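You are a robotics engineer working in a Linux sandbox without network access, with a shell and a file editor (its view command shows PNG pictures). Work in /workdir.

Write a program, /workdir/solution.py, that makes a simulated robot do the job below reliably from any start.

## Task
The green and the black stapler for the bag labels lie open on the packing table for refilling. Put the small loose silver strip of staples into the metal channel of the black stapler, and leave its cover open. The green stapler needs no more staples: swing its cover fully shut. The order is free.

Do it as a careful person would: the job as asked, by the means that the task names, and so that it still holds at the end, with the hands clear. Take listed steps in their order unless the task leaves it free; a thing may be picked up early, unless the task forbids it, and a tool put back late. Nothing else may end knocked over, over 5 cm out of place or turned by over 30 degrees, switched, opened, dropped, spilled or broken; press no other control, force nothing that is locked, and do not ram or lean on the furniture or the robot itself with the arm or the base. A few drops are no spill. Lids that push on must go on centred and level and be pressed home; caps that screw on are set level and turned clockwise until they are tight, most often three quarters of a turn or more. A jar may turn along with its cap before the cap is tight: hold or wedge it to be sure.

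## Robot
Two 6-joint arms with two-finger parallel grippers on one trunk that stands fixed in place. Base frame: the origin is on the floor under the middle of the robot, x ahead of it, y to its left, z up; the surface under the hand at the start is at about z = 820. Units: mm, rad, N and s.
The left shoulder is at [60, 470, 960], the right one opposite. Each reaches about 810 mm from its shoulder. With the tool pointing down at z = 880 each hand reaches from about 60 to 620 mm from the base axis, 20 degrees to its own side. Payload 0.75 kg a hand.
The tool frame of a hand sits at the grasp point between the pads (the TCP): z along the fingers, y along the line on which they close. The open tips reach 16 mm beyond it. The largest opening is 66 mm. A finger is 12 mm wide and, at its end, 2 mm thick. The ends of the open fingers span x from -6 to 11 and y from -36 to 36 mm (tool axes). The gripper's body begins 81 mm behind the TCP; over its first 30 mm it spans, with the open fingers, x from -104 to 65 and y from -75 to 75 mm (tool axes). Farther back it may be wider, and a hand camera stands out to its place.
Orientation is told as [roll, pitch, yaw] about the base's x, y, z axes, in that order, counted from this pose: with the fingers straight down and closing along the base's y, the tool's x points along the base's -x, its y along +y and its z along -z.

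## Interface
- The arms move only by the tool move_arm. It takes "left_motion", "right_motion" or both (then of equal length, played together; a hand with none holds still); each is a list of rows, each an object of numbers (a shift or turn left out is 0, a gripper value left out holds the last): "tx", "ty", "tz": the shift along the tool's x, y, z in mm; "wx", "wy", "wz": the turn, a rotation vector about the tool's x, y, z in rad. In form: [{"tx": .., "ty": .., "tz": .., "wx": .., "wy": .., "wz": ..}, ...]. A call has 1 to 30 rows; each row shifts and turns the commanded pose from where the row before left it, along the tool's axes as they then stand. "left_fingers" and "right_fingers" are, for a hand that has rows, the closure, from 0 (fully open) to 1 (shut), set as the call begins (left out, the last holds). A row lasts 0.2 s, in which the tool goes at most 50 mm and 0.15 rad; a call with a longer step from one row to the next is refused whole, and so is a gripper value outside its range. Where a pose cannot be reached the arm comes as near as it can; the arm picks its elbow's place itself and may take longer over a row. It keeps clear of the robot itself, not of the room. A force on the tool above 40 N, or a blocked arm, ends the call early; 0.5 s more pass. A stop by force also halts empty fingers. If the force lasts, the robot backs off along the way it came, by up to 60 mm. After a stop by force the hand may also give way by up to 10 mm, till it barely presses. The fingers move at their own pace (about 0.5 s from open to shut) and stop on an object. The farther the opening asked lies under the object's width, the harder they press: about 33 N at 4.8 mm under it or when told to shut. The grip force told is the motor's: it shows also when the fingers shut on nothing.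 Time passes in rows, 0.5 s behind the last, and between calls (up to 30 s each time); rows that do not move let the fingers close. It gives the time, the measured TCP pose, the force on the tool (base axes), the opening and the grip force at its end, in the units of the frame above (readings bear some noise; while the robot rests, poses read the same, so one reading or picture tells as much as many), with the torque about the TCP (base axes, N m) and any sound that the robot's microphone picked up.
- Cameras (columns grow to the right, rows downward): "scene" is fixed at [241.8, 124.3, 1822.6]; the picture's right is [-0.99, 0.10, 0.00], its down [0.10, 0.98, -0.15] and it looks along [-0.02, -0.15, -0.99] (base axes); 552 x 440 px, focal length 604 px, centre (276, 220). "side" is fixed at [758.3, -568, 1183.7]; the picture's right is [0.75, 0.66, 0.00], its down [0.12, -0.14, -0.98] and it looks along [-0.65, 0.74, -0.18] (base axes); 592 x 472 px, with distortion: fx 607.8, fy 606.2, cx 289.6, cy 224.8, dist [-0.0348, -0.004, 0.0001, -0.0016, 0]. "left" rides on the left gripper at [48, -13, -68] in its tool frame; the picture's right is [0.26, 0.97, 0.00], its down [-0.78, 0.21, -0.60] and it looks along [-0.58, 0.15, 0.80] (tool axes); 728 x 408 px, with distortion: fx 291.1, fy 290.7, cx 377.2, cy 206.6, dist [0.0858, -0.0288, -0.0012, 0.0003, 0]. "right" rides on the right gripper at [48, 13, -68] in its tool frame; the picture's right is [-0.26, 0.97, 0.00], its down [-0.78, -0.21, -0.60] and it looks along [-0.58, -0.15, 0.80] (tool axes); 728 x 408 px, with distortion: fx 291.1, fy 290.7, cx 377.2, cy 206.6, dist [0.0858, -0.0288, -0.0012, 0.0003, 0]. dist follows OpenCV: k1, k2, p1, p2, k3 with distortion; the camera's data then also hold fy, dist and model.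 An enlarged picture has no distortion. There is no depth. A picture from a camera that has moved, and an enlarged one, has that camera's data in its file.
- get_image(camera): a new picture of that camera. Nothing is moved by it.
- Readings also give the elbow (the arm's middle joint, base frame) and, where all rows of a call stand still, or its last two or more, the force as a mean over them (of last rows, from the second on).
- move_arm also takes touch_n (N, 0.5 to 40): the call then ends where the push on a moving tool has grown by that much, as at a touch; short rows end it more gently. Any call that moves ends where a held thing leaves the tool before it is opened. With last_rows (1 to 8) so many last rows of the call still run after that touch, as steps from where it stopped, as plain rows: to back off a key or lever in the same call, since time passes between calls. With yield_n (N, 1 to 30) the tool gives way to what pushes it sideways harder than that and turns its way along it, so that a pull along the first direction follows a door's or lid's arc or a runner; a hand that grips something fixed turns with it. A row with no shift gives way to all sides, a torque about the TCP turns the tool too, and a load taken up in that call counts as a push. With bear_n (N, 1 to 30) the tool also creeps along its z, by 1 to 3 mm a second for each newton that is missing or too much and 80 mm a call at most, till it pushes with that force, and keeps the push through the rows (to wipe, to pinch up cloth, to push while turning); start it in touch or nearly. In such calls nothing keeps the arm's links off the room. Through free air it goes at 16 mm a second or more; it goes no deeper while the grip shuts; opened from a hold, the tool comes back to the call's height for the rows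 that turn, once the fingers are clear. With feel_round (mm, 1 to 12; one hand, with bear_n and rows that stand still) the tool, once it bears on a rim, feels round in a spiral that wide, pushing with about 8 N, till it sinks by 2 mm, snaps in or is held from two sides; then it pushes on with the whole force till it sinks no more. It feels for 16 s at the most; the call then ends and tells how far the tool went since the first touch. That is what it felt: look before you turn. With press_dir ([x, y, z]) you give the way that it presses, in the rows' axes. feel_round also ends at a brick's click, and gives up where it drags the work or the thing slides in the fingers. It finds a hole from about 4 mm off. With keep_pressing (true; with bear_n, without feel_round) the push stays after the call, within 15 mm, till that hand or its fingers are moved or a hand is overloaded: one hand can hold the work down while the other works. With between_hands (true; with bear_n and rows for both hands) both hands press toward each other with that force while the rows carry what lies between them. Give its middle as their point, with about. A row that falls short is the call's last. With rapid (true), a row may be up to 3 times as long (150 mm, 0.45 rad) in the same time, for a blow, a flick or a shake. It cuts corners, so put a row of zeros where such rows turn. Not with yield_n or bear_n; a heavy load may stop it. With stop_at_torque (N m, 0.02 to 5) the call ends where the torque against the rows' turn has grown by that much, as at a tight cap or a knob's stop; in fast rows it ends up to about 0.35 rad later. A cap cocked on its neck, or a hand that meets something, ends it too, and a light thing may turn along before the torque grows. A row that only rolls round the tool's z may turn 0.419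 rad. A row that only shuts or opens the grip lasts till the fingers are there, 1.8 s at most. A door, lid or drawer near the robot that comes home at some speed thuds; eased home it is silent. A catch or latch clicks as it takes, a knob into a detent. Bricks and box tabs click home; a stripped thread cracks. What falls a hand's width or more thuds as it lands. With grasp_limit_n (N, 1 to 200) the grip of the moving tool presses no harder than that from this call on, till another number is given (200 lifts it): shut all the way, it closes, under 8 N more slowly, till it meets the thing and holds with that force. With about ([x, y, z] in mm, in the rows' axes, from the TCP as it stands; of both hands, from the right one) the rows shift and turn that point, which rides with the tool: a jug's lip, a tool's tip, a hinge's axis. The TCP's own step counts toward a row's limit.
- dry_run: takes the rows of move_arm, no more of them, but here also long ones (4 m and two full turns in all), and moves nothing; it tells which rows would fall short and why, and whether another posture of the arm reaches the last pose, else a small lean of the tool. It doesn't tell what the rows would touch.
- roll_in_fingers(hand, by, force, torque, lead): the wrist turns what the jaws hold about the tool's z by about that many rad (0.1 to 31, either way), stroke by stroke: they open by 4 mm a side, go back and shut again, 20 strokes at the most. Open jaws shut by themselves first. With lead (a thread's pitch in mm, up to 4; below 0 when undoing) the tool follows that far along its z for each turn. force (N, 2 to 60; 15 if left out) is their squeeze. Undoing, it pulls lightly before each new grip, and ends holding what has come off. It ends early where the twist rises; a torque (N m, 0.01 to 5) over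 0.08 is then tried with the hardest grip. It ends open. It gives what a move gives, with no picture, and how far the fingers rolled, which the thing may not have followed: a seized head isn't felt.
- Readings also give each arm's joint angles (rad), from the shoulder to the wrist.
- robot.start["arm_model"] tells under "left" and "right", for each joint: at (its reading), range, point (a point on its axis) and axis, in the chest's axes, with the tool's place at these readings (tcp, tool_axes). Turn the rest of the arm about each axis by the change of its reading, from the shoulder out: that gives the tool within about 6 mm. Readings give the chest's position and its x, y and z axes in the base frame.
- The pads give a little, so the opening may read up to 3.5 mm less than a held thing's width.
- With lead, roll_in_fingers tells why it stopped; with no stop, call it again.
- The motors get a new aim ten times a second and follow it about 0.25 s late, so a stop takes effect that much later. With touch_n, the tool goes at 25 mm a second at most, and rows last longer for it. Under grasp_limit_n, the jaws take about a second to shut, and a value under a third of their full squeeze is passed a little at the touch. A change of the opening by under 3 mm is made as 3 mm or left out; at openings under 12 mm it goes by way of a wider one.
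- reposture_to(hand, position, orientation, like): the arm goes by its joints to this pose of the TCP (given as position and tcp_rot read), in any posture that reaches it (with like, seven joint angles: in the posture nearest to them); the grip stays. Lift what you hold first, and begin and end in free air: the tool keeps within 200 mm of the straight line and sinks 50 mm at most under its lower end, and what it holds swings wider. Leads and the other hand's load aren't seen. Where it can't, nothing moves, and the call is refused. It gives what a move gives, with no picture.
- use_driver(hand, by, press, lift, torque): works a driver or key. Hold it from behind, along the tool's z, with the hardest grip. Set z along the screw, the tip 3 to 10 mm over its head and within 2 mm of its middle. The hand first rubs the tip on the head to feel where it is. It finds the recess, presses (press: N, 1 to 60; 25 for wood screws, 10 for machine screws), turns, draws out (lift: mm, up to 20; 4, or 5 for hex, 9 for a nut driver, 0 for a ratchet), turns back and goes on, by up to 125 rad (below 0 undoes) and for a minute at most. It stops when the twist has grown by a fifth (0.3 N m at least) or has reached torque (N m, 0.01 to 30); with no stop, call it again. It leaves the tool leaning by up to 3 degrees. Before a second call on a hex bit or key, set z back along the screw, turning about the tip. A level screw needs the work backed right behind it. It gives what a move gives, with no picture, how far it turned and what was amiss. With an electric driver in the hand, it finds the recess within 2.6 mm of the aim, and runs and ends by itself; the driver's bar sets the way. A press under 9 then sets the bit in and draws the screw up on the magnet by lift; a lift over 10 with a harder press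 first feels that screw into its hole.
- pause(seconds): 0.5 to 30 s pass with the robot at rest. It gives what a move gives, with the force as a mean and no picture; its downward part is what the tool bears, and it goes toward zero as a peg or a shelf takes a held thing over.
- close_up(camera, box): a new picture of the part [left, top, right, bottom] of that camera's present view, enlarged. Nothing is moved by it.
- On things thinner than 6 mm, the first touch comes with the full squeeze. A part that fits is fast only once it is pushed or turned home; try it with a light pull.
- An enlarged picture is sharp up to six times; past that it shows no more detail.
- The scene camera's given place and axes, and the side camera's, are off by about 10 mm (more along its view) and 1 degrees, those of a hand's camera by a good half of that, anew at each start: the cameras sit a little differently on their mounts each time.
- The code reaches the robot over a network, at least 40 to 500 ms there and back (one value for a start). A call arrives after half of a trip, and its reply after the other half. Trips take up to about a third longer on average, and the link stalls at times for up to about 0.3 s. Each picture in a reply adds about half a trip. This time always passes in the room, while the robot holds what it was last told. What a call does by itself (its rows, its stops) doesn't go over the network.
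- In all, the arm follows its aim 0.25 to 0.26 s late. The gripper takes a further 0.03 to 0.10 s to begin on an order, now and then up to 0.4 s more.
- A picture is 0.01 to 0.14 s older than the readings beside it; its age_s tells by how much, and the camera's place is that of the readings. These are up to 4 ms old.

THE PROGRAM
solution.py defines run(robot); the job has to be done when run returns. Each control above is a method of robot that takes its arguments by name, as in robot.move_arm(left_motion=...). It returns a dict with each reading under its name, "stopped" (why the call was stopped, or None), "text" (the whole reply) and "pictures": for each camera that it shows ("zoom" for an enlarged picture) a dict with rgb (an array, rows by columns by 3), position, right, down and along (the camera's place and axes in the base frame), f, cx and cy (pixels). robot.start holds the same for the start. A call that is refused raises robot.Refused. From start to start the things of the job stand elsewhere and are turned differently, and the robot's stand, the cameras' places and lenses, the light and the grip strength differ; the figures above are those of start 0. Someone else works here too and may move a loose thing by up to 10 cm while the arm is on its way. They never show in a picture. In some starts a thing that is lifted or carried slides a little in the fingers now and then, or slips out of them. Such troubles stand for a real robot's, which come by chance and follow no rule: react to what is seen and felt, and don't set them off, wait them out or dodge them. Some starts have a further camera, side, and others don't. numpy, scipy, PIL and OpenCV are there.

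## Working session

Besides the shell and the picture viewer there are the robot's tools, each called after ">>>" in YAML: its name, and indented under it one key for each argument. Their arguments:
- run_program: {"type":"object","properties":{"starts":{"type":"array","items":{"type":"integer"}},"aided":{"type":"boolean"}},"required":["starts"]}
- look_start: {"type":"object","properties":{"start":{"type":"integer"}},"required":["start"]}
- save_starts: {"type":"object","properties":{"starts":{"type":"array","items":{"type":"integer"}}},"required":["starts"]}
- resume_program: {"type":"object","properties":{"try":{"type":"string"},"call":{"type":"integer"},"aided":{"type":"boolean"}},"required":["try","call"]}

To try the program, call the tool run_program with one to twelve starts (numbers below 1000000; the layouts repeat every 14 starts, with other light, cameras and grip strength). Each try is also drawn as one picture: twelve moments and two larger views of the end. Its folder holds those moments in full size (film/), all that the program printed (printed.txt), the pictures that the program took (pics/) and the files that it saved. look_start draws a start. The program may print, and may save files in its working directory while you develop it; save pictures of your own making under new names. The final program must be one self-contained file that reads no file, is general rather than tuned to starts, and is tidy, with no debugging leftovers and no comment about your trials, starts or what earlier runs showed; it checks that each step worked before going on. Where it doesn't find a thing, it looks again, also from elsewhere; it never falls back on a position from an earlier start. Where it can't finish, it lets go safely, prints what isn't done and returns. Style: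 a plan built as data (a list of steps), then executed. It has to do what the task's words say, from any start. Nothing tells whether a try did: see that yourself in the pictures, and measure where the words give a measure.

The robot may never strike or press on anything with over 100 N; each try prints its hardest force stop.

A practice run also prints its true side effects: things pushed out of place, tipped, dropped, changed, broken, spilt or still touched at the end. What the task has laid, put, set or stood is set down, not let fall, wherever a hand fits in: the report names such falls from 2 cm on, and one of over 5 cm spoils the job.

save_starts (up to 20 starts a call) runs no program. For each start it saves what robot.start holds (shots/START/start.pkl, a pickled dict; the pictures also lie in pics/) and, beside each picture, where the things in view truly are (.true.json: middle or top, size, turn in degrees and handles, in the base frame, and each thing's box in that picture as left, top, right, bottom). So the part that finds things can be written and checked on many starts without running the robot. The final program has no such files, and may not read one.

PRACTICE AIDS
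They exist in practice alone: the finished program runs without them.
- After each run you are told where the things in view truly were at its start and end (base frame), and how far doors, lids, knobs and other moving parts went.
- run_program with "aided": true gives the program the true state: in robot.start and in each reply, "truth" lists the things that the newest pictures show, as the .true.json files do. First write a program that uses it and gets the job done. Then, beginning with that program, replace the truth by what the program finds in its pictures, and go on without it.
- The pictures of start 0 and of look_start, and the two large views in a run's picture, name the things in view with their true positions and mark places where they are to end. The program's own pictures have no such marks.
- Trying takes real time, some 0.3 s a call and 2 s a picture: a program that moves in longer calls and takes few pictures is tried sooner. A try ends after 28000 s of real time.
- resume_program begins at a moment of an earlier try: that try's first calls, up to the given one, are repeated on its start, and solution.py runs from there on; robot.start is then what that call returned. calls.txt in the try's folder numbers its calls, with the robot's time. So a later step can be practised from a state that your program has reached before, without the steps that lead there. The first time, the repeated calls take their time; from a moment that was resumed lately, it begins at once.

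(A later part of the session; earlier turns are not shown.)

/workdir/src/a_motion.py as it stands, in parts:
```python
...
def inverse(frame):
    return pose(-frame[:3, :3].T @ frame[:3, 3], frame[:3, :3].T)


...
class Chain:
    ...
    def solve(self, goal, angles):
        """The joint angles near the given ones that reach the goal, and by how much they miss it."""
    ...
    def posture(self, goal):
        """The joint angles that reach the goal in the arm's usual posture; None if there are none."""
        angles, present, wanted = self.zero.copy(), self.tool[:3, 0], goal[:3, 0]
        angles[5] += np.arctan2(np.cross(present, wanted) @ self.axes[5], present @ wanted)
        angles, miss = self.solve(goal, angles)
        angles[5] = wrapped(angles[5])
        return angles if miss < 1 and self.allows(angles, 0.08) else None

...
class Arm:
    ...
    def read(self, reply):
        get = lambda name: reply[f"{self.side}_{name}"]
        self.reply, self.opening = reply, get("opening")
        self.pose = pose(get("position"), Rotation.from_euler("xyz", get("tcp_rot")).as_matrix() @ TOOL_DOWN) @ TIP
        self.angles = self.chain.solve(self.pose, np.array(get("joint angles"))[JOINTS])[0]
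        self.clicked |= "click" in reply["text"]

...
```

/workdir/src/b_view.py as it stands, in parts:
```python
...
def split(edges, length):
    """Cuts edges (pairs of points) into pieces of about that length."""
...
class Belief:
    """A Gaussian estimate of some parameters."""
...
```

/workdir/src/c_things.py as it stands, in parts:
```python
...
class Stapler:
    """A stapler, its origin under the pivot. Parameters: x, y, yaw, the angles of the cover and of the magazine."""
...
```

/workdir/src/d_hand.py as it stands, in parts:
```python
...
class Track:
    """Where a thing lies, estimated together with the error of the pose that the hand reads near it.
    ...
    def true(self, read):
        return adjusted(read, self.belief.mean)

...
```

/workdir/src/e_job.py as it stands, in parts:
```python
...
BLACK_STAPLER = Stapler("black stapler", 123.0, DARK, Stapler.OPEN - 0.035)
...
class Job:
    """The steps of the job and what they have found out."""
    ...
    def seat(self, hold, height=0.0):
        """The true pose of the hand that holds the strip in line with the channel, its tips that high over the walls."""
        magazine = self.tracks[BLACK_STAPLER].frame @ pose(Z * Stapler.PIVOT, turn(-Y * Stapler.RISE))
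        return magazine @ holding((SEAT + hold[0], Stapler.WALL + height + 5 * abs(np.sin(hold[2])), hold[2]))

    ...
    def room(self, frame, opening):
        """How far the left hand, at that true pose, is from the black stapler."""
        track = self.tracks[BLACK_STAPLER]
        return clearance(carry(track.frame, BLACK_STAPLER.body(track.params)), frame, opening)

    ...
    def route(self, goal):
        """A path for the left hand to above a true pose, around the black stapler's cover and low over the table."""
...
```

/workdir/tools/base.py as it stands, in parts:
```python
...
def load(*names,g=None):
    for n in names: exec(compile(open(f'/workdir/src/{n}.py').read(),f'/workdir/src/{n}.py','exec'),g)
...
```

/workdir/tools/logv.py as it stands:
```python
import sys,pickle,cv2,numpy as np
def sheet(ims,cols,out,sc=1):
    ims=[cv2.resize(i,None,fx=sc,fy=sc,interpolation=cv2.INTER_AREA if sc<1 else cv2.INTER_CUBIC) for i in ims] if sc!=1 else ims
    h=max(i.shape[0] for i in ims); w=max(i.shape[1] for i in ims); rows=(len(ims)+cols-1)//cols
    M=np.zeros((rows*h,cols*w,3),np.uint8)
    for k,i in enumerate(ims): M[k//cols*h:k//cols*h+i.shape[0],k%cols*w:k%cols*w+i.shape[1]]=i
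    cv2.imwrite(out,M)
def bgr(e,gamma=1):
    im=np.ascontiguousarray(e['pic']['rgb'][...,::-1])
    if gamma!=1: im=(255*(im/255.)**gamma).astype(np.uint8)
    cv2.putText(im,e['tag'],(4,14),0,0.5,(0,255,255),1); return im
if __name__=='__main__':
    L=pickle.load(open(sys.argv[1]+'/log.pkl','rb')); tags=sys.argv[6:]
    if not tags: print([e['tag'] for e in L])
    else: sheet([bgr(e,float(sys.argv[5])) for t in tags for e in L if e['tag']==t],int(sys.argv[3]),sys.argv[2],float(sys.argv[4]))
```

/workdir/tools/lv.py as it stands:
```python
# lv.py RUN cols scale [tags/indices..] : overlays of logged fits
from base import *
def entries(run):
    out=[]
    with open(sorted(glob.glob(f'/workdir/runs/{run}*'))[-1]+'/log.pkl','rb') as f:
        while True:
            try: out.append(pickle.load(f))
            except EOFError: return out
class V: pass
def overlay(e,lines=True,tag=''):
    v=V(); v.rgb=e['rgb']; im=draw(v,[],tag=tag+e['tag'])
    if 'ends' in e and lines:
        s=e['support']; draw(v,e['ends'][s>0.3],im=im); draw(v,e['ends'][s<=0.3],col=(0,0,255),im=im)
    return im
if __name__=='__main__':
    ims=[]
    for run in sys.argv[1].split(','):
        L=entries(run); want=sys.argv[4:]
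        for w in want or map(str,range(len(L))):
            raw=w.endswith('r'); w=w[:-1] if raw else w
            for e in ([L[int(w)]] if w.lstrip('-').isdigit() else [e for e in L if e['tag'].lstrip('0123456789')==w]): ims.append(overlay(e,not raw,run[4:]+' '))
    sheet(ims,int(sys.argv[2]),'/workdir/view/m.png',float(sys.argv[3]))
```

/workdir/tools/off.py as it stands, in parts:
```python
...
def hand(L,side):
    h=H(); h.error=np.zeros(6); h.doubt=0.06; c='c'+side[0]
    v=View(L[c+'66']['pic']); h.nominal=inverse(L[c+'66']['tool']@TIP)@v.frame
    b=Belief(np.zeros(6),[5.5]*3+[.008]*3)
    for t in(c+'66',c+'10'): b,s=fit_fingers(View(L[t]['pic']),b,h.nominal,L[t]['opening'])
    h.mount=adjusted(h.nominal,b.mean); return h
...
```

View /workdir/view/m.png

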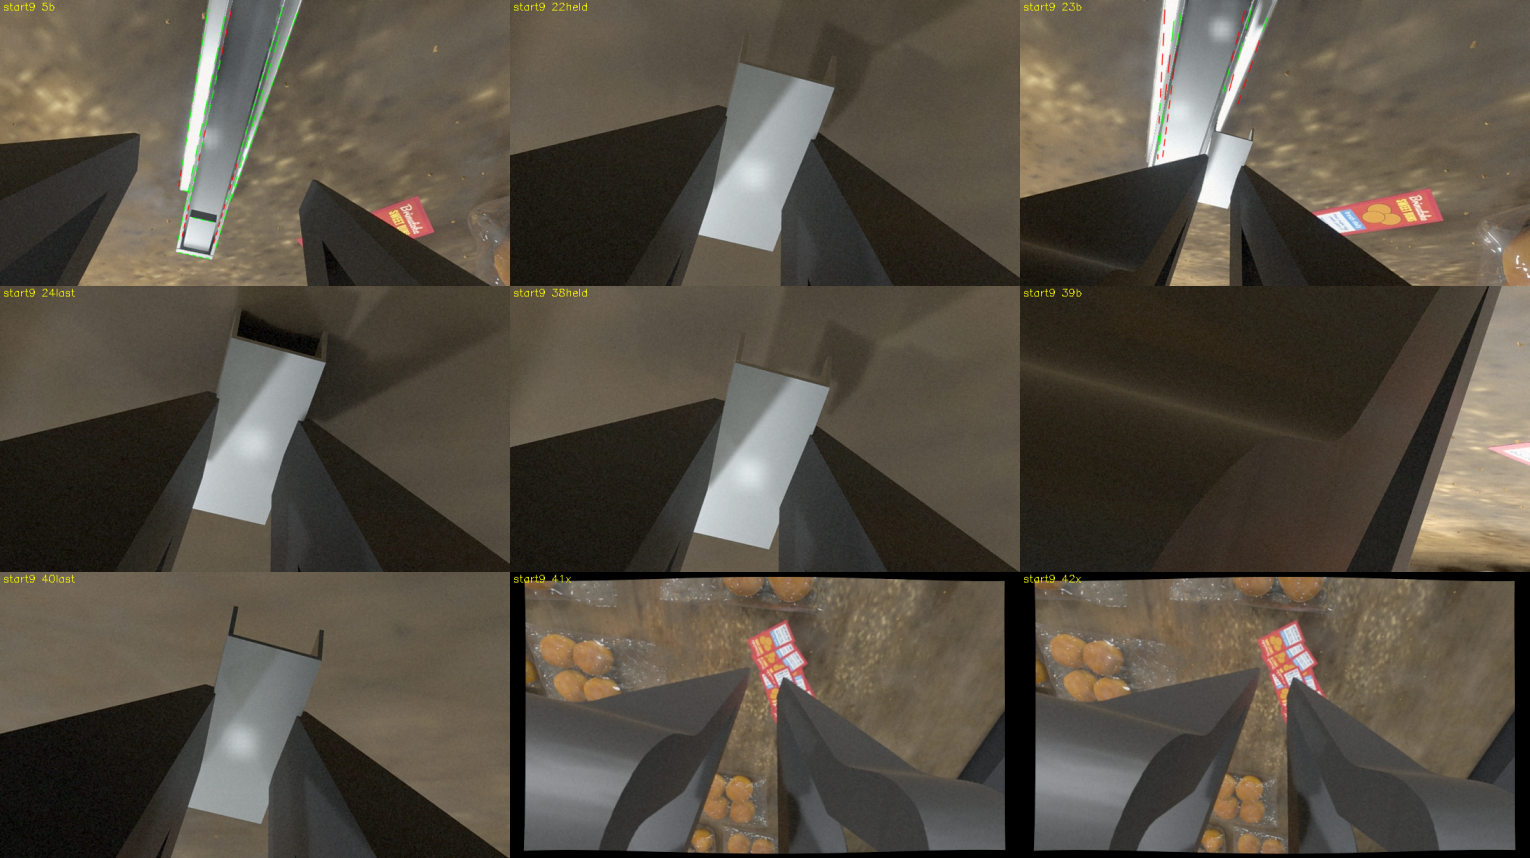

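```bash
cd /workdir/tools && cat base.py pr.py; ls ../shots | head -40
```

```text
import sys,pickle,glob,json
sys.path.insert(0,'/workdir/tools')
from logv import sheet
def load(*names,g=None):
    for n in names: exec(compile(open(f'/workdir/src/{n}.py').read(),f'/workdir/src/{n}.py','exec'),g)
import numpy as np, cv2
np.set_printoptions(precision=2,suppress=True,linewidth=200)
def draw(view,ends,pts=None,w=None,sc=1,gamma=0.7,col=(0,255,0),im=None,tag=None):
    if im is None:
        im=np.ascontiguousarray(view.rgb[...,::-1]); im=(255*(im/255.)**gamma).astype(np.uint8)
        if sc!=1: im=cv2.resize(im,None,fx=sc,fy=sc,interpolation=cv2.INTER_CUBIC)
    P=lambda p: tuple(np.clip(np.round(((p+0.5)*sc-0.5)*16),-1e6,1e6).astype(int).tolist())
    for a,b in ends: cv2.line(im,P(a*0.8+b*0.2),P(a*0.2+b*0.8),col,1,cv2.LINE_AA,4)
    if pts is not None:
        for p,k in zip(pts,w):
            if k>0: cv2.circle(im,P(p),24,(0,0,255),-1,cv2.LINE_AA,4)
    if tag: cv2.putText(im,tag,(4,14),0,0.5,(0,255,255),1)
    return im
from lv import *
load('a_motion','b_view','c_things','d_hand','e_job',g=globals())
def view_of(e):
    v=View.__new__(View); v.f=e['f']; v.centre=e['centre']; v.rgb=e['rgb']; v.free=e['free'].astype(np.float32); v.frame=e['frame']; v.hand=e['hand']
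    v.size=np.array(v.rgb.shape[1::-1]); v.soft=cv2.GaussianBlur(v.rgb.astype(np.float32),(0,0),0.7)+8; return v
class H: pass
def track_of(e,thing):
    h=H(); h.mount=e['mount']; h.error=np.zeros(6); h.doubt=0.06
    t=Track(h,thing,e['prior'][0][6:]); t.belief=Belief(*e['prior']); t.seen_from=e['seen']; return t
def prongs(view, frame):
    far = -np.sign(carry(inverse(frame), view.frame[:3, 3])[0])
    points = block(far * np.linspace(13.3, 14.5, 7), np.arange(-80, 81) / 10, [Strip.HEIGHT])
    colours = np.log(sample(view.soft, view.pixels(carry(frame, points)), 8.0)).reshape(7, -1, 3).mean(0)
    out=[]
    for mix in ([-1,0,1],[1/3]*3,[-2/3,1/3,4/3]):
        cool = colours @ mix
        ridge = cool[12:-12] - np.maximum(cool[:-24], cool[24:])
        out.append((ridge[:35].max(), ridge[-35:].max()))
    return np.array(out)
if __name__=='__main__':
  for d in sorted(glob.glob('/workdir/runs/0[12]*')):
    try: L=entries(d.split('/')[-1])
    except Exception: continue
    for e in L:
        if 'prior' in e and 'seen' in e and e.get('ok') and e['tag'][-1] in 'su' and e['f']>800:
            v=view_of(e); t=track_of(e,STRIP); 
            if not t.match(v): print(d[-12:],e['tag'],'nofit'); continue
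            rel=inverse(t.frame)@t.true(v.hand)
            if abs(rel[0,0])<0.7 or rel[2,3]<15: continue
            r=prongs(v,t.frame); print(d[-12:],e['tag'],'h=%.0f'%rel[2,3],r.min(1),r.max(1))
0
1
10
11
12
13
14
15
16
17
18
19
2
20
21
22
23
24
25
26
27
28
29
3
30
31
32
33
4
5
6
7
8
9
```

```bash
cd /workdir/tools && cat > rt.py <<'EOF'
# rt.py RUN START b_index held_index strip_index : replays the carry route
from pr import *
class R:
    class Refused(Exception): pass
def job_of(start):
    r=R(); r.start=pickle.load(open(f'/workdir/shots/{start}/start.pkl','rb')); return Job(r)
def tr(job,e,thing):
    t=Track(job.left,thing,e['post'][0][6:]); t.belief=Belief(*e['post']); return t
if __name__=='__main__':
    L=entries(sys.argv[1]); job=job_of(int(sys.argv[2])); b,h=L[int(sys.argv[3])],L[int(sys.argv[4])]
    job.tracks[BLACK_STAPLER]=t=tr(job,b,BLACK_STAPLER); job.hold=h['hold']; hand=job.left
    hand.pose=h['hand']; hand.opening=h['opening']; hand.angles=hand.chain.posture(hand.pose)
    path=job.route(job.seat(job.hold,10)); a=hand.angles
    for k,f in enumerate(path):
        a,m=hand.chain.solve(f,a); T=t.true(f)
        print(k,f[:3,3].round(0),(inverse(t.frame)@T)[:3,3].round(0),a.round(2),round(job.room(T,8.3),1))
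    e=L[int(sys.argv[4])+1]; print(e['hand'][:3,3],e['angles'])
EOF
python3 rt.py 036_start9 9 5 22; python3 rt.py 036_start9 9 30 38
```

```text
0 [265. 165. 860.] [-149.   43.   42.] [ 1.08  0.07  2.18 -0.27  0.66  0.59] 27.9
1 [279. 168. 862.] [-141.   55.   44.] [ 1.03  0.08  2.16 -0.25  0.66  0.53] 26.1
2 [293. 171. 856.] [-134.   67.   37.] [ 0.99  0.1   2.15 -0.24  0.64  0.48] 29.9
3 [307. 174. 848.] [-127.   79.   30.] [ 0.95  0.14  2.14 -0.23  0.61  0.44] 28.4
4 [321. 177. 851.] [-119.   91.   33.] [ 0.91  0.15  2.11 -0.21  0.62  0.38] 26.2
5 [334. 180. 851.] [-112.  104.   32.] [ 0.87  0.16  2.09 -0.2   0.62  0.33] 27.2
6 [348. 183. 847.] [-105.  116.   29.] [ 0.84  0.19  2.07 -0.18  0.61  0.29] 31.1
7 [362. 186. 841.] [-97. 128.  23.] [ 0.8   0.22  2.05 -0.17  0.6   0.24] 38.2
8 [376. 189. 834.] [-90. 140.  15.] [ 0.77  0.26  2.02 -0.15  0.58  0.2 ] 46.8
9 [380. 175. 843.] [-77. 133.  25.] [ 0.79  0.27  1.96 -0.15  0.63  0.21] 39.0
10 [384. 160. 851.] [-64. 126.  32.] [ 0.81  0.29  1.9  -0.15  0.68  0.23] 31.9
11 [388. 146. 853.] [-51. 119.  35.] [ 0.83  0.32  1.84 -0.15  0.71  0.24] 29.7
12 [391. 132. 851.] [-38. 112.  32.] [ 0.84  0.36  1.78 -0.16  0.72  0.26] 29.2
13 [395. 118. 847.] [-25. 105.  28.] [ 0.86  0.4   1.73 -0.16  0.74  0.28] 30.9
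14 [399. 103. 851.] [-12.  98.  33.] [ 0.87  0.44  1.66 -0.16  0.78  0.29] 36.9
15 [403.  89. 850.] [ 1. 91. 32.] [ 0.89  0.47  1.59 -0.16  0.81  0.3 ] 34.0
16 [407.  75. 853.] [14. 84. 34.] [ 0.9   0.51  1.52 -0.16  0.84  0.3 ] 31.7
17 [411.  61. 852.] [27. 77. 33.] [ 0.91  0.55  1.45 -0.16  0.87  0.31] 30.1
18 [414.  46. 848.] [40. 70. 30.] [ 0.92  0.6   1.38 -0.16  0.9   0.32] 29.6
19 [409.  35. 855.] [45. 58. 36.] [ 0.94  0.59  1.39 -0.17  0.86  0.32] 28.6
20 [404.  23. 856.] [50. 47. 38.] [ 0.97  0.58  1.4  -0.18  0.81  0.32] 27.6
21 [399.  11. 864.] [55. 35. 45.] [ 0.99  0.57  1.41 -0.19  0.78  0.32] 23.9
22 [394.  -0. 864.] [60. 23. 45.] [ 1.01  0.57  1.42 -0.21  0.73  0.32] 13.5
23 [389. -12. 864.] [65. 12. 45.] [ 1.02  0.57  1.43 -0.23  0.67  0.33] 9.8
24 [384. -23. 864.] [69.  0. 45.] [ 1.04  0.58  1.44 -0.25  0.62  0.34] 9.1
[384.7  -21.59 857.45] [ 1.04  0.59  1.44 -0.24  0.62  0.32]
0 [268. 163. 861.] [-150.   36.   43.] [ 1.08  0.07  2.17 -0.28  0.66  0.6 ] 27.4
1 [254. 158. 856.] [-155.   22.   38.] [ 1.12  0.08  2.18 -0.3   0.65  0.66] 32.3
2 [240. 153. 848.] [-160.    8.   29.] [ 1.17  0.1   2.2  -0.33  0.64  0.73] 40.1
3 [226. 148. 839.] [-165.   -5.   21.] [ 1.22  0.12  2.21 -0.35  0.62  0.81] 45.9
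4 [212. 143. 831.] [-170.  -19.   13.] [ 1.26  0.14  2.22 -0.38  0.6   0.88] 40.1
5 [198. 138. 830.] [-175.  -33.   12.] [ 1.31  0.14  2.21 -0.39  0.61  0.93] 41.9
6 [185. 133. 830.] [-180.  -47.   12.] [ 1.36  0.15  2.21 -0.4   0.63  0.99] 44.2
7 [171. 128. 830.] [-185.  -61.   12.] [ 1.4   0.15  2.2  -0.41  0.64  1.03] 47.0
8 [157. 123. 830.] [-190.  -75.   12.] [ 1.45  0.16  2.19 -0.41  0.66  1.08] 51.8
9 [143. 118. 830.] [-195.  -88.   12.] [ 1.49  0.17  2.18 -0.42  0.68  1.12] 59.8
10 [129. 113. 830.] [-200. -102.   12.] [ 1.54  0.18  2.16 -0.42  0.7   1.17] 70.1
11 [115. 108. 830.] [-205. -116.   12.] [ 1.58  0.19  2.14 -0.42  0.71  1.2 ] 81.7
12 [101. 103. 830.] [-210. -130.   12.] [ 1.62  0.2   2.12 -0.42  0.73  1.24] 94.2
13 [110.  92. 830.] [-196. -130.   12.] [ 1.59  0.23  2.08 -0.41  0.74  1.2 ] 88.4
14 [119.  81. 830.] [-182. -130.   12.] [ 1.57  0.26  2.03 -0.4   0.75  1.17] 84.5
15 [128.  71. 830.] [-168. -130.   12.] [ 1.54  0.29  1.99 -0.39  0.75  1.13] 81.9
16 [137.  60. 830.] [-153. -130.   12.] [ 1.52  0.32  1.94 -0.38  0.76  1.1 ] 68.2
17 [146.  49. 830.] [-139. -130.   12.] [ 1.5   0.35  1.89 -0.37  0.78  1.07] 64.5
18 [155.  38. 830.] [-125. -130.   12.] [ 1.48  0.38  1.84 -0.36  0.79  1.04] 63.2
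19 [164.  27. 830.] [-111. -130.   12.] [ 1.46  0.41  1.79 -0.35  0.81  1.01] 54.5
20 [173.  16. 830.] [ -97. -130.   12.] [ 1.44  0.44  1.73 -0.34  0.82  0.98] 48.5
21 [182.   5. 832.] [ -82. -130.   14.] [ 1.42  0.47  1.68 -0.33  0.84  0.95] 45.6
22 [191.  -6. 833.] [ -68. -130.   15.] [ 1.41  0.5   1.62 -0.32  0.87  0.92] 44.5
23 [200. -17. 832.] [ -54. -130.   14.] [ 1.39  0.54  1.55 -0.31  0.89  0.89] 46.3
24 [209. -28. 831.] [ -40. -130.   13.] [ 1.38  0.58  1.49 -0.3   0.91  0.86] 48.6
25 [223. -31. 837.] [ -29. -122.   19.] [ 1.35  0.59  1.45 -0.29  0.93  0.83] 44.4
26 [236. -35. 842.] [ -17. -114.   24.] [ 1.33  0.6   1.41 -0.28  0.95  0.79] 40.1
27 [250. -39. 844.] [  -6. -106.   25.] [ 1.3   0.62  1.37 -0.27  0.97  0.76] 35.6
28 [263. -42. 843.] [  5. -98.  24.] [ 1.28  0.64  1.32 -0.26  0.98  0.73] 33.2
29 [276. -46. 839.] [ 17. -90.  21.] [ 1.26  0.67  1.28 -0.25  0.98  0.7 ] 32.1
30 [290. -50. 834.] [ 28. -82.  16.] [ 1.23  0.71  1.24 -0.25  0.99  0.67] 32.2
31 [303. -53. 838.] [ 39. -74.  19.] [ 1.21  0.73  1.18 -0.24  1.02  0.64] 41.1
32 [316. -57. 841.] [ 50. -66.  23.] [ 1.19  0.76  1.12 -0.23  1.05  0.6 ] 40.1
33 [330. -60. 849.] [ 62. -58.  31.] [ 1.17  0.78  1.04 -0.22  1.09  0.57] 35.0
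34 [343. -64. 857.] [ 73. -50.  38.] [ 1.15  0.81  0.96 -0.21  1.14  0.54] 30.0
35 [351. -57. 862.] [ 72. -40.  44.] [ 1.13  0.75  1.07 -0.22  1.03  0.49] 26.0
36 [358. -51. 864.] [ 72. -30.  46.] [ 1.11  0.69  1.18 -0.22  0.92  0.43] 18.7
37 [365. -44. 864.] [ 71. -20.  46.] [ 1.09  0.65  1.27 -0.22  0.81  0.37] 11.2
38 [373. -37. 864.] [ 71. -10.  46.] [ 1.07  0.61  1.36 -0.21  0.71  0.31] 9.1
39 [380. -30. 864.] [70.  0. 46.] [ 1.04  0.58  1.44 -0.2   0.6   0.23] 8.7
[293.54 149.21 861.96] [ 0.99  0.04  2.31 -0.33  0.26  0.34]
```

```bash
cd /workdir && cp solution.py old/solution_dev036.py && cat > solution.py <<'EOF'
def run(robot):
    print(repr(robot.start.get("stopped")))
    print(robot.start["text"])
    print(list(robot.start.keys()))
EOF
cd tools && cat > arrive.py <<'EOF'
from pr import *
import re
rows=[]
for d in sorted(glob.glob('/workdir/runs/0[23]*/dev.txt')):
    lines=open(d).read().split('\n'); run=d.split('/')[-2]
    if int(run[:3])<26: continue
    hold=None
    for i,l in enumerate(lines):
        m=re.search(r'held \[(.*?)\]',l)
        if m: hold=np.array(m.group(1).split(),float)
        if l.startswith('> carry_strip'):
            m=re.search(r'b (ok|FAIL) (\S+).*tip=\[(.*?)\] d=\[(.*?)\]',lines[i+1])
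            if not m: print(run,lines[i+1][:100]); continue
            tip=np.array(m.group(3).split(),float); dd=np.array(m.group(4).split(),float)
            c,s=np.cos(Stapler.RISE),np.sin(Stapler.RISE); up=lambda t:-t[0]*s+(t[2]-19)*c-Stapler.WALL-5*abs(np.sin(np.radians(hold[2])))
            rows.append((up(tip),up(tip-dd)))
            print(run,m.group(1),m.group(2),'over walls %.1f (by readings %.1f)'%rows[-1],'d',dd,'hold',hold)
r=np.array(rows); print(r.mean(0),r.std(0))
EOF
python3 arrive.py
```

```text
026_start35 ok 1.00 over walls 9.2 (by readings 9.7) d [ 0.1  0.  -0.4] hold [ 0.5  3.  15.8]
026_start36 ok 0.80 over walls 4.5 (by readings 4.5) d [-0.  -0.6 -0. ] hold [-1.1  2.  15.8]
026_start37 ok 1.00 over walls 7.9 (by readings 8.0) d [-0.1  0.1 -0.1] hold [-0.1  1.4 -0.1]
026_start38 ok 1.00 over walls 7.3 (by readings 7.7) d [-0.  -0.4 -0.4] hold [-0.4  2.  15.8]
026_start43 ok 1.00 over walls 5.2 (by readings 5.0) d [-0.5 -0.2  0.1] hold [-0.9  1.6  7.9]
026_start44 ok 0.95 over walls 10.5 (by readings 10.5) d [-0.2 -0.1 -0. ] hold [-0.4  2.1 -0.3]
030_start46 ok 0.98 over walls 3.7 (by readings 4.8) d [ 1.3 -0.1 -0.8] hold [-1.1  0.3 -0.2]
030_start47 ok 0.94 over walls 7.4 (by readings 7.3) d [ 0.2 -0.4  0.2] hold [1.3 1.8 0.2]
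030_start48 ok 0.96 over walls 5.5 (by readings 6.9) d [ 1.1  0.6 -1.2] hold [ 0.7  2.4 12.1]
030_start53     STOP t=145.7 p=[433.4  12.6 867. ] F=12 op=0.0 elbow=1.15 lag=[0 0 0 0 0 0] stopped in row 27 (l
030_start53 ok 0.96 over walls 6.5 (by readings 6.5) d [-0.8  0.1 -0.2] hold [-1.9  0.8  3.9]
030_start54 ok 1.00 over walls 8.6 (by readings 9.0) d [ 0.1 -0.3 -0.4] hold [0.9 3.3 4.2]
031_start49 ok 0.95 over walls 7.6 (by readings 7.4) d [-0.1 -0.8  0.2] hold [-0.7  1.9 11.9]
031_start50 ok 1.00 over walls 10.2 (by readings 10.2) d [ 0.  -0.2 -0.1] hold [-0.6  2.2 15.9]
031_start55 ok 0.87 over walls 6.3 (by readings 7.7) d [ 0.9  0.5 -1.2] hold [1.4 1.9 7.8]
031_start56 ok 1.00 over walls 7.9 (by readings 8.2) d [ 0.1 -0.1 -0.3] hold [-0.7  1.   0.1]
031_start59 ok 0.99 over walls 11.6 (by readings 11.5) d [-0.4 -0.3  0. ] hold [0.1 2.1 7.7]
033_start60     STOP t=164.7 p=[382.2  29.  865.2] F=1 op=0.0 elbow=1.35 lag=[0 0 0 0 0 0] stopped in row 26 (le
033_start64 ok 0.92 over walls 5.9 (by readings 6.4) d [ 0.2 -0.3 -0.4] hold [-0.7  1.2 12. ]
033_start66 ok 1.00 over walls 5.8 (by readings 5.6) d [-0.6 -0.3  0. ] hold [ 0.4  2.6 16.4]
034_start67 ok 0.87 over walls 6.0 (by readings 6.1) d [ 0.  -0.1 -0.1] hold [-0.1  1.7  4.2]
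034_start68 ok 0.97 over walls 10.9 (by readings 11.4) d [ 0.1 -0.3 -0.5] hold [-0.3  2.3  8.2]
034_start69 ok 0.94 over walls 3.1 (by readings 2.6) d [-0.1 -0.7  0.5] hold [ 0.7  1.5 -0.1]
034_start70 ok 0.92 over walls 10.6 (by readings 10.8) d [-0.   0.3 -0.2] hold [0.1 1.1 0.2]
034_start71 ok 0.91 over walls 6.9 (by readings 7.0) d [-0.8 -0.2 -0.4] hold [0.9 2.  8.2]
034_start72 ok 0.94 over walls 7.8 (by readings 7.0) d [-0.1  0.7  0.8] hold [ 0.5  1.  -3.7]
034_start73 ok 0.96 over walls 12.1 (by readings 12.3) d [ 0.   0.1 -0.2] hold [-0.   1.3  8. ]
034_start74 ok 0.96 over walls 7.8 (by readings 7.8) d [-0.1 -0.4  0. ] hold [0.2 1.4 0. ]
034_start75 ok 0.96 over walls 8.3 (by readings 8.4) d [ 0.1 -0.3 -0.1] hold [0.6 1.5 0.1]
034_start76 ok 1.00 over walls 6.5 (by readings 6.5) d [-0.2 -0.3 -0. ] hold [0.5 1.6 0. ]
034_start77 ok 0.88 over walls 8.0 (by readings 7.5) d [-0.5 -0.9  0.4] hold [ 1.   1.5 12.2]
034_start78     STOP t=172.2 p=[462.4  34.6 849.6] F=9 op=0.0 elbow=1.24 lag=[0 0 0 0 0 0] stopped in row 23 (le
034_start78 ok 0.88 over walls 12.1 (by readings 12.4) d [ 0.1 -0.1 -0.2] hold [-0.8  1.6 15.3]
035_start0 ok 0.99 over walls 9.0 (by readings 9.0) d [-0.2 -0.3 -0.1] hold [-0.6  2.1 -0.3]
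035_start1 ok 0.92 over walls -1.6 (by readings -1.0) d [ 0.9  2.5 -0.4] hold [-1.3  0.7  7.6]
035_start2 ok 0.98 over walls 8.2 (by readings 8.1) d [-0.1 -0.2  0.1] hold [-0.4  0.9 -0.1]
035_start3 ok 0.97 over walls 9.4 (by readings 9.4) d [-0.  0. -0.] hold [-0.8  2.1  8.2]
035_start7 ok 1.00 over walls 7.8 (by readings 7.8) d [ 0.1 -0.1 -0. ] hold [ 0.1  2.3 15.9]
035_start7 ok 1.00 over walls 9.3 (by readings 9.5) d [-0.8  0.5 -0.4] hold [ 1.2  4.9 16.3]
035_start8 ok 0.99 over walls 5.8 (by readings 5.7) d [ 0.1 -0.5  0.1] hold [ 0.2  2.  16.1]
035_start8 ok 0.96 over walls 8.0 (by readings 7.8) d [-0.7 -0.3 -0. ] hold [ 0.   2.1 16. ]
036_start0 ok 0.95 over walls 8.1 (by readings 8.1) d [-0.1 -0.1 -0. ] hold [-0.3  1.3  0.1]
036_start1 ok 0.88 over walls 2.2 (by readings 1.7) d [-1.7 -0.1  0.1] hold [-0.2  1.7  7.8]
036_start1 ok 0.86 over walls 5.1 (by readings 6.2) d [ 0.6 -3.2 -1. ] hold [-0.8  1.6  7.6]
036_start10 ok 1.00 over walls 7.6 (by readings 7.7) d [ 0.1 -0.4 -0.1] hold [-0.4  1.5 16.3]
036_start10 FAIL 0.10 over walls -2.9 (by readings -2.9) d [0. 0. 0.] hold [ 0.   1.6 15.9]
036_start2 ok 1.00 over walls 8.5 (by readings 8.7) d [ 0.4 -0.2 -0.1] hold [-0.4  1.4  0.2]
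036_start2 ok 0.99 over walls 7.7 (by readings 7.8) d [-0.   0.1 -0.2] hold [-0.4  0.9 -0.1]
036_start3 ok 0.93 over walls 9.2 (by readings 9.3) d [-0.1  0.1 -0.1] hold [-0.5  1.5  7.5]
036_start3 ok 0.96 over walls 6.0 (by readings 6.3) d [-0.3 -0.4 -0.4] hold [0.3 1.  4. ]
036_start9 FAIL 0.39 over walls 4.0 (by readings 4.0) d [0. 0. 0.] hold [ 0.8  2.9 16.1]
036_start9 FAIL 0.00 over walls 54.8 (by readings 54.8) d [0. 0. 0.] hold [ 1.9  2.9 16.4]
[8.12 8.26] [7.35 7.33]
```

>>> resume_program:
  try: "036_start9"
  call: 107

```text
start 9: the program ran to its end; ended at 175 s after 0 calls; force stops 0; side effects: staple strip is still touched; picture: runs/037_start9/film.png
truly, at the start (base frame, mm): staple strip middle [262.0, 242.0, 822.0], turned 146.0 degrees; black stapler staple channel top [382.0, -22.0, 848.0], turned -45.0 degrees; green stapler cover middle [300.0, -170.0, 865.0], turned to 125.0 degrees (shut 4.0, open 125.0); black stapler cover middle [295.0, 65.0, 872.0], turned to 125.0 degrees (shut 4.0, open 125.0); black stapler magazine middle [372.0, -12.0, 845.0], turned to 14.0 degrees (shut 14.0, open 0.0); green stapler magazine middle [365.0, -235.0, 843.0], turned to 14.0 degrees (shut 14.0, open 0.0); black stapler middle [369.0, -9.0, 835.0], turned -45.0 degrees; green stapler middle [362.0, -232.0, 835.0], turned -45.0 degrees; sweet bun middle [514.0, 81.0, 839.0]; paper label middle [482.0, -2.0, 820.0], its own corners [[470.0, -34.0, 820.0], [500.0, -31.0, 820.0], [494.0, 30.0, 820.0], [464.0, 27.0, 820.0]], 100% lying open; sweet bun middle [513.0, 138.0, 838.0]; sweet bun middle [571.0, 79.0, 839.0]; open film bag middle [571.0, 107.0, 835.0]; sweet bun middle [571.0, 137.0, 839.0]; paper label middle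 [493.0, 255.0, 821.0], its own corners [[492.0, 289.0, 821.0], [465.0, 275.0, 821.0], [494.0, 220.0, 820.0], [521.0, 235.0, 820.0]], 100% lying open; labelled bun bag middle [588.0, -372.0, 856.0], turned -120.0 degrees
truly, at the end (base frame, mm): staple strip middle [187.0, 140.0, 829.0], turned 147.0 degrees; black stapler staple channel top [378.0, -28.0, 848.0], turned -49.0 degrees; green stapler cover middle [300.0, -170.0, 865.0], turned to 125.0 degrees (shut 4.0, open 125.0); black stapler cover middle [298.0, 65.0, 872.0], turned to 125.0 degrees (shut 4.0, open 125.0); black stapler middle [366.0, -15.0, 835.0], turned -49.0 degrees; black stapler magazine middle [369.0, -18.0, 845.0], turned to 14.0 degrees (shut 14.0, open 0.0); staple drawer middle [412.0, 30.0, 725.0], slid to 0.0 (shut 0.0, open 300.0); paper label middle [482.0, 272.0, 820.0], its own corners [[475.0, 306.0, 821.0], [451.0, 287.0, 820.0], [489.0, 238.0, 820.0], [513.0, 257.0, 820.0]], 100% lying open; sweet bun middle [513.0, 138.0, 838.0]; paper label middle [493.0, 255.0, 821.0], its own corners [[492.0, 289.0, 821.0], [465.0, 275.0, 821.0], [494.0, 220.0, 820.0], [521.0, 235.0, 820.0]], 100% lying open; paper label middle [482.0, -2.0, 820.0], its own corners [[470.0, -34.0, 820.0], [500.0, -31.0, 820.0], [494.0, 30.0, 820.0], [464.0, 27.0, 820.0]], 100% lying open; sweet bun middle [514.0, 81.0, 839.0]; paper label middle [508.0, 246.0, 821.0], its own corners [[475.0, 235.0, 821.0], [496.0, 214.0, 820.0], [541.0, 257.0, 820.0], [520.0, 278.0, 821.0]], 100% lying open; paper label middle [498.0, 276.0, 821.0], its own corners [[502.0, 242.0, 821.0], [527.0, 258.0, 821.0], [494.0, 310.0, 821.0], [469.0, 294.0, 821.0]], 100% lying open; paper label middle [490.0, 300.0, 820.0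], its own corners [[457.0, 291.0, 820.0], [476.0, 268.0, 820.0], [523.0, 308.0, 820.0], [504.0, 331.0, 821.0]], 100% lying open; paper label middle [486.0, 318.0, 820.0], its own corners [[452.0, 315.0, 820.0], [467.0, 289.0, 820.0], [520.0, 320.0, 820.0], [505.0, 346.0, 820.0]], 100% lying open
truly, parts that move: green stapler cover turns from 4 (shut) to 125 (open) degrees: 125 at the start, 125 to 125 on the way, 125 at the end; black stapler cover turns from 4 (shut) to 125 (open) degrees: 125 at the start, 125 to 125 on the way, 125 at the end; black stapler magazine turns from 14 (shut) to 0 (open) degrees: 14 at the start, 13.6 to 14 on the way, 14 at the end; green stapler magazine turns from 14 (shut) to 0 (open) degrees: 14 at the start, 14 to 14 on the way, 14 at the end; staple drawer slides from 0 (shut) to 300 (open) mm: 0 at the start, 0 to 0 on the way, 0 at the end
None
clock: 174.7
left_position: [187.9, 137.5, 845.5]
left_tcp_rot: [0.061, -0.3, -0.683]
left_contact_force: [0.5, 12.6, 1.8]
left_wrist_torque: [-0.35, 0.05, -0.01]
left_opening: 8.3
left_finger_force: 16.1
left_joint angles: [1.332, 0.143, 0.0, 2.213, -0.401, 0.618, 0.967]
left_elbow: [84.0, 371.0, 1247.9]
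left hand out of reach, approached as far as the arm can: row 7 (row 7: the arm would meet the robot's body; short by 6.0 mm and 0.0 rad)
right_position: [300.7, -521.0, 1111.9]
right_tcp_rot: [-0.002, 0.008, 0.002]
right_contact_force: [0.3, -0.6, 0.1]
right_wrist_torque: [-0.02, 0.02, -0.01]
right_opening: 66.0
right_finger_force: 0.0
right_joint angles: [-0.206, -0.353, 0.0, 1.759, -0.003, 1.745, -0.209]
right_elbow: [13.1, -460.2, 1262.1]
left joints allow a turn about the tool's z of: [4.014, -2.094]
chest position: [0.1, 0.1, 959.9]
chest axes: [[1.0, 0.0, 0.0], [0.0, 1.0, 0.0], [0.0, 0.0, 1.0]]
['stopped', 'text', 'clock', 'left_position', 'left_tcp_rot', 'left_contact_force', 'left_wrist_torque', 'left_opening', 'left_finger_force', 'left_joint angles', 'left_elbow', 'left hand out of reach, approached as far as the arm can', 'right_position', 'right_tcp_rot', 'right_contact_force', 'right_wrist_torque', 'right_opening', 'right_finger_force', 'right_joint angles', 'right_elbow', "left joints allow a turn about the tool's z of", 'chest position', 'chest axes', 'pictures', 'arm_model']
```

```bash
cd /workdir; sed -n '/OFFSET/,$p' runs/036_start10/dev.txt | cut -c1-150 | grep -v "^  spot" | head -120
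```

```text
OFFSET 4.0
> let_go 87.4 6.3
> survey 89.6 6.3
> inspect_channel 89.6 6.3
  15b ok 0.89 z2.9 tip=[ 49.    2.2 125. ] d=[0.3 1.9 1.2] e=-1.0 [ 1.2 -0.8  1.6] p=[378. -17.] [-44.4 139.   14.2]
  end 0.01 at 64.4 from 64
  16b ok 0.92 z1.9 tip=[33.8 -0.3 60.6] d=[-1.1 -1.6  0. ] e=-1.0 [ 1.  -0.1  0.8] p=[378. -18.] [-44.6 139.   14.3]
  end 0.06 at 28.2 from 28
  17b ok 1.00 z2.0 tip=[67.9  0.  53.3] d=[ 0.4  0.1 -0.7] e=-1.6 [ 1.1 -0.2  0.9] p=[378. -18.] [-44.6 139.   14.3]
  end 0.04 at 55.2 from 40
> clear_channel 96.8 6.3
  18b ok 1.00 z1.7 tip=[60.8  0.6 38.8] d=[-0.3 -0.2 -0. ] e=-1.7 [ 0.9 -0.1  0.8] p=[378. -18.] [-44.7 139.   14.3]
  pinch 3.9 [ 3.3 -0.1 -1. ] 19pinch
> set_down 113.7 6.3
    STOP t=118.3 p=[443.8  62.7 857.6] F=2 op=0.0 elbow=1.34 lag=[0 0 0 0 0 0] stopped in row 12 (left hand): the held thing left the tool; the comman
SETBACK set_down the left arm was stopped in row 12 (left hand): the held thing left the tool
SETBACK clear_channel the left arm was stopped in row 12 (left hand): the held thing left the tool
> let_go 118.3 6.3
> survey 121.7 6.3
> inspect_channel 121.7 6.3
  20b ok 0.89 z2.9 tip=[ 53.1   0.4 122.7] d=[1.3 0.2 0.3] e=-1.4 [ 1.3 -0.7  0.6] p=[378. -18.] [-44.5 139.   14.3]
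  end 0.01 at 72.0 from 66
  21b ok 0.95 z1.8 tip=[33.1 -0.3 58.6] d=[-1.4 -1.3  0.2] e=-1.2 [ 1.  -0.3 -0.2] p=[378. -18.] [-44.7 139.   14.3]
  end 0.07 at 28.2 from 28
  22b ok 1.00 z1.9 tip=[66.6 -0.5 48.3] d=[ 0.5 -0.3 -0.4] e=-1.7 [ 0.9 -0.3  0. ] p=[378. -18.] [-44.6 139.   14.3]
  end 0.04 at 46.4 from 36
> clear_channel 130.0 6.3
> find_strip 130.0 6.3
  23b ok 0.95 z1.0 tip=[-57.4  86.3 171.1] d=[ 3.2  1.5 -4.9] e=-6.5 [ 2.6 -2.4  1.6] p=[378. -18.] [-44.4 138.9  14.3]
  24s FAIL 0.64 z1.0 tip=[ 71.9 -15.6 171.1] d=[0. 0. 0.] e=-6.5 [ 2.6 -2.4  1.6] p=[454.  33.] [-211.9]
  25w ok 1.00 z1.0 tip=[-70.3  16.6 170.5] d=[ 0.4  3.4 -0.7] e=-7.2 [ 2.4 -2.2  1.6] p=[452.  33.] [-31.8]
  way_up w [np.float64(0.57), np.float64(1.0)]
  26w ok 1.00 z3.6 tip=[17.3 -0.4 60.8] d=[ 2.8 -2.   4. ] e=-2.8 [ 0.6 -0.6  1.6] p=[454.  32.] [149.]
  way [180.  16.   0.]
  27w ok 0.95 z3.2 tip=[14.2  0.1 58.2] d=[-0.9  0.2  0.9] e=-1.9 [ 0.6 -0.2  1.7] p=[454.  32.] [149.]
  28w FAIL 0.00 z3.4 tip=[ 4.9  0.5 26.7] d=[0. 0. 0.] e=-1.9 [ 0.6 -0.2  1.7] p=[454.  32.] [149.]
> let_go 150.2 6.3
> survey 152.9 6.3
> inspect_channel 152.9 6.3
  29b ok 0.92 z2.9 tip=[ 50.    2.  122.2] d=[0.1 2.2 1.2] e=-0.4 [ 1.1 -0.6  0.6] p=[378. -18.] [-44.4 139.   14.3]
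  end 0.02 at 69.2 from 63
  30b ok 0.95 z1.9 tip=[33.7  0.4 60.3] d=[-1.  -2.  -0.3] e=-0.7 [ 1.  -0.2 -0.1] p=[378. -18.] [-44.6 139.   14.3]
  end 0.07 at 28.2 from 28
  31b ok 1.00 z1.9 tip=[66.2  0.4 51.7] d=[ 0.4 -0.5 -0.8] e=-1.5 [ 1.  -0.2  0.2] p=[378. -18.] [-44.4 139.   14.3]
  end 0.04 at 47.2 from 37
> clear_channel 161.4 6.3
> find_strip 161.4 6.3
  32b ok 0.96 z1.0 tip=[-36.9  75.2 171.9] d=[ 1.5  3.8 -3.6] e=-5.1 [ 2.7 -1.2  1.6] p=[378. -18.] [-44.3 139.   14.3]
  35s FAIL 0.70 z1.0 tip=[ 86.5 104.9 171.9] d=[0. 0. 0.] e=-5.1 [ 2.7 -1.2  1.6] p=[533. 111.] [152.]
  36w ok 0.81 z1.0 tip=[ -72.2 -117.9  173.9] d=[  6.1 -10.9   2. ] e=-3.0 [ 2.4 -1.3  1.7] p=[537. 109.] [-37.5]
  38b ok 1.00 z1.0 tip=[-37.6 175.2 175.2] d=[4.1 3.9 2.1] e=0.6 [ 2.9 -1.4  1.1] p=[378. -17.] [-44.2 139.   14.3]
  41s FAIL 0.64 z1.0 tip=[-99.8  14.8 175.2] d=[0. 0. 0.] e=0.6 [ 2.9 -1.4  1.1] p=[543.  58.] [-39.3]
  42w FAIL 0.56 z1.0 tip=[ 93.1 -34.7 175.2] d=[0. 0. 0.] e=0.6 [ 2.9 -1.4  1.1] p=[543.  60.] [153.1]
> overview 178.2 6.3
  43b FAIL 0.25 z1.0 tip=[-92.   51.5 175.8] d=[0. 0. 0.] e=-1.5 [ 1.  -0.2  0.2] p=[378. -18.] [-44.4 139.   14.3]
  44s FAIL 0.59 z1.0 tip=[ 36.7 -13.1 177.9] d=[0. 0. 0.] e=0.6 [ 2.9 -1.4  1.1] p=[380.  52.] [147.6]
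  45w ok 1.00 z1.0 tip=[ 32.8 -13.5 174.3] d=[-2.   0.1 -3.6] e=-3.0 [ 3.  -1.3  1.1] p=[377.  54.] [-211.1]
  way_up w [np.float64(0.55), np.float64(0.97)]
  46w ok 0.97 z3.6 tip=[-10.6  -2.5  54.5] d=[ 1.9  0.2 -2.5] e=-3.7 [ 3.1 -2.2  1.2] p=[377.  54.] [-210.9]
  way [ 0. 12.  3.]
  47w ok 1.00 z3.1 tip=[-10.4  -2.5  54.5] d=[ 0.   0.  -0.1] e=-3.8 [ 3.1 -2.2  1.1] p=[377.  54.] [-210.9]
  48w ok 1.00 z3.3 tip=[-5.3 -1.9 23.8] d=[ 0.3 -0.6  0.1] e=-3.7 [ 3.1 -2.4  1.6] p=[377.  54.] [-210.4]
  49w ok 1.00 z3.6 tip=[-2.2 -1.  12.4] d=[ 0.1 -0.1  0.3] e=-3.4 [ 3.  -2.5  1.8] p=[377.  54.] [-210.1]
  50w ok 1.00 z3.7 tip=[-0.6 -0.3  4.2] d=[-0.1 -0.1 -0.2] e=-3.6 [ 3.  -2.5  1.8] p=[377.  54.] [-210.]
   51held [ 0.2  4.3 12.1] 3.9
> set_down 220.9 6.3
  touch 842.4 840.4/7 839.0/9 837.0/6 835.4/6 834.5/7 832.1/7 830.2/8 829.9/9 829.8/12 829.8/1
   52last [ 0.2  4.3 12.1] 3.9
> find_strip 249.1 6.3
  53b FAIL 0.25 z1.0 tip=[-274.1  102.3  180.5] d=[0. 0. 0.] e=-1.5 [ 1.  -0.2  0.2] p=[378. -18.] [-44.4 139.   14.3]
  54s FAIL 0.53 z1.0 tip=[ 17.5   7.2 182.6] d=[0. 0. 0.] e=0.6 [ 2.9 -1.4  1.1] p=[280. 243.] [-212.3]
  55w ok 1.00 z1.0 tip=[ 17.4   7.4 180.8] d=[ 0.3  0.8 -1.8] e=-1.2 [ 3.  -1.5  1.1] p=[280. 243.] [-212.3]
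  way_up w [np.float64(0.56), np.float64(1.0)]
  56w ok 1.00 z3.7 tip=[-17.6  -2.9  54.9] d=[ 2.1  1.  -1.6] e=-1.9 [ 1.9 -0.2  1.1] p=[285. 246.] [-390.6]
> tumble_strip 259.6 6.3
  way [ 90. -38.   0.]
  57w ok 0.94 z4.1 tip=[-8.1 30.6 48.4] d=[-7.9 -3.3 -2.8] e=-4.7 [ 2.1 -0.2  0.9] p=[285. 245.] [-390.6]
  58w ok 0.96 z4.8 tip=[ 0.5 11.1 24.4] d=[ 1.7 -0.5  0.6] e=-4.1 [3.1 1.  0.2] p=[285. 246.] [-390.7]
  59w ok 0.94 z5.5 tip=[ 0.1  3.  13.3] d=[-0.3 -0.4  0.3] e=-3.8 [3.2 1.2 0.3] p=[285. 246.] [-390.3]
  60w ok 1.00 z6.0 tip=[ 0.2 -0.3  5.9] d=[ 0.2 -0.4  0.2] e=-3.7 [3.3 1.4 0.2] p=[285. 246.] [-390.3]
   61held [  0.5   5.9 -37.9] 24.1
  touch 845.3 842.1/6 840.7/5 839.0/6 837.2/5 835.7/5 834.1/5 832.3/6 830.8/4 830.4/5 828.5/5 826.8/5 825.6/5 824.1/5 823.6/8 823.6/11 823.6/4
   62last [  0.5   5.9 -37.9] 24.1
> find_strip 309.8 6.3
  63b FAIL 0.32 z1.0 tip=[-268.6  103.   180.1] d=[0. 0. 0.] e=-1.5 [ 1.  -0.2  0.2] p=[378. -18.] [-44.4 139.   14.3]
  64s ok 1.00 z1.0 tip=[-32.2 -11.8 178. ] d=[ 1.3  0.8 -4.2] e=-3.6 [ 2.8 -1.2  1.1] p=[299. 236.] [-392.]
  way_up s [np.float64(1.0), np.float64(0.61)]
  65s ok 1.00 z3.8 tip=[18.1  4.8 52.3] d=[-0.3 -1.1 -1.4] e=-2.9 [ 1.9 -1.   1.1] p=[306. 239.] [-570.3]
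> pick_strip 326.1 6.3
  way [180.  16.   0.]
  66s ok 1.00 z3.3 tip=[14.7 -1.6 54.2] d=[-0.1 -0.   0.1] e=-2.7 [ 1.7 -1.   1.2] p=[306. 238.] [-570.2]
  67s ok 1.00 z3.4 tip=[ 4.1 -0.4 24. ] d=[0.1 0.9 0.4] e=-2.3 [ 1.8 -0.9  1.6] p=[306. 239.] [-569.6]
  68s ok 1.00 z3.7 tip=[ 0.7  0.4 10.7] d=[0.5 0.3 0.2] e=-2.1 [ 1.7 -0.9  1.8] p=[306. 239.] [-569.3]
  69s ok 1.00 z4.0 tip=[-0.2 -0.8  1.8] d=[-0.   0.2 -0.3] e=-2.4 [ 1.7 -0.7  1.8] p=[306. 239.] [-569.2]
   70held [ 0.   1.6 15.9] 8.4
> carry_strip 341.2 6.3
  71b FAIL 0.10 z1.6 tip=[66.9  2.5 31.5] d=[0. 0. 0.] e=-1.5 [ 1.  -0.2  0.2] p=[378. -18.] [-44.4 139.   14.3]
SETBACK carry_strip the black stapler isn't where it was
> let_go 348.9 6.3
> set_down 350.9 6.3
  touch 836.1 833.7/7 832.2/6 830.8/7 829.2/5 828.3/6 827.1/7 826.2/9 826.1/11 825.8/15 826.0/2
   72last [ 0.   1.6 15.9] 8.1
> survey 374.0 6.3
  73b FAIL 0.60 z1.0 tip=[ 15.5   9.  195.4] d=[0. 0. 0.] e=0.6 [ 2.9 -1.4  1.1] p=[354.  20.] [-51.2 137.   14. ]
  74b ok 0.60 z1.0 tip=[ 20.2   9.9 187.7] d=[ 4.6  0.9 -7.6] e=-7.0 [ 3.2 -1.3  1.1] p=[350.  24.] [-53.5 137.3  14. ]
  75b FAIL 0.33 z2.1 tip=[-43.6 -12.  175.6] d=[0. 0. 0.] e=-3.2 [ 3.1 -1.3  1.1] p=[352.  22.] [-52.4 137.1  14. ]
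SETBACK survey the black stapler isn't where it was
> let_go 383.5 6.3
```

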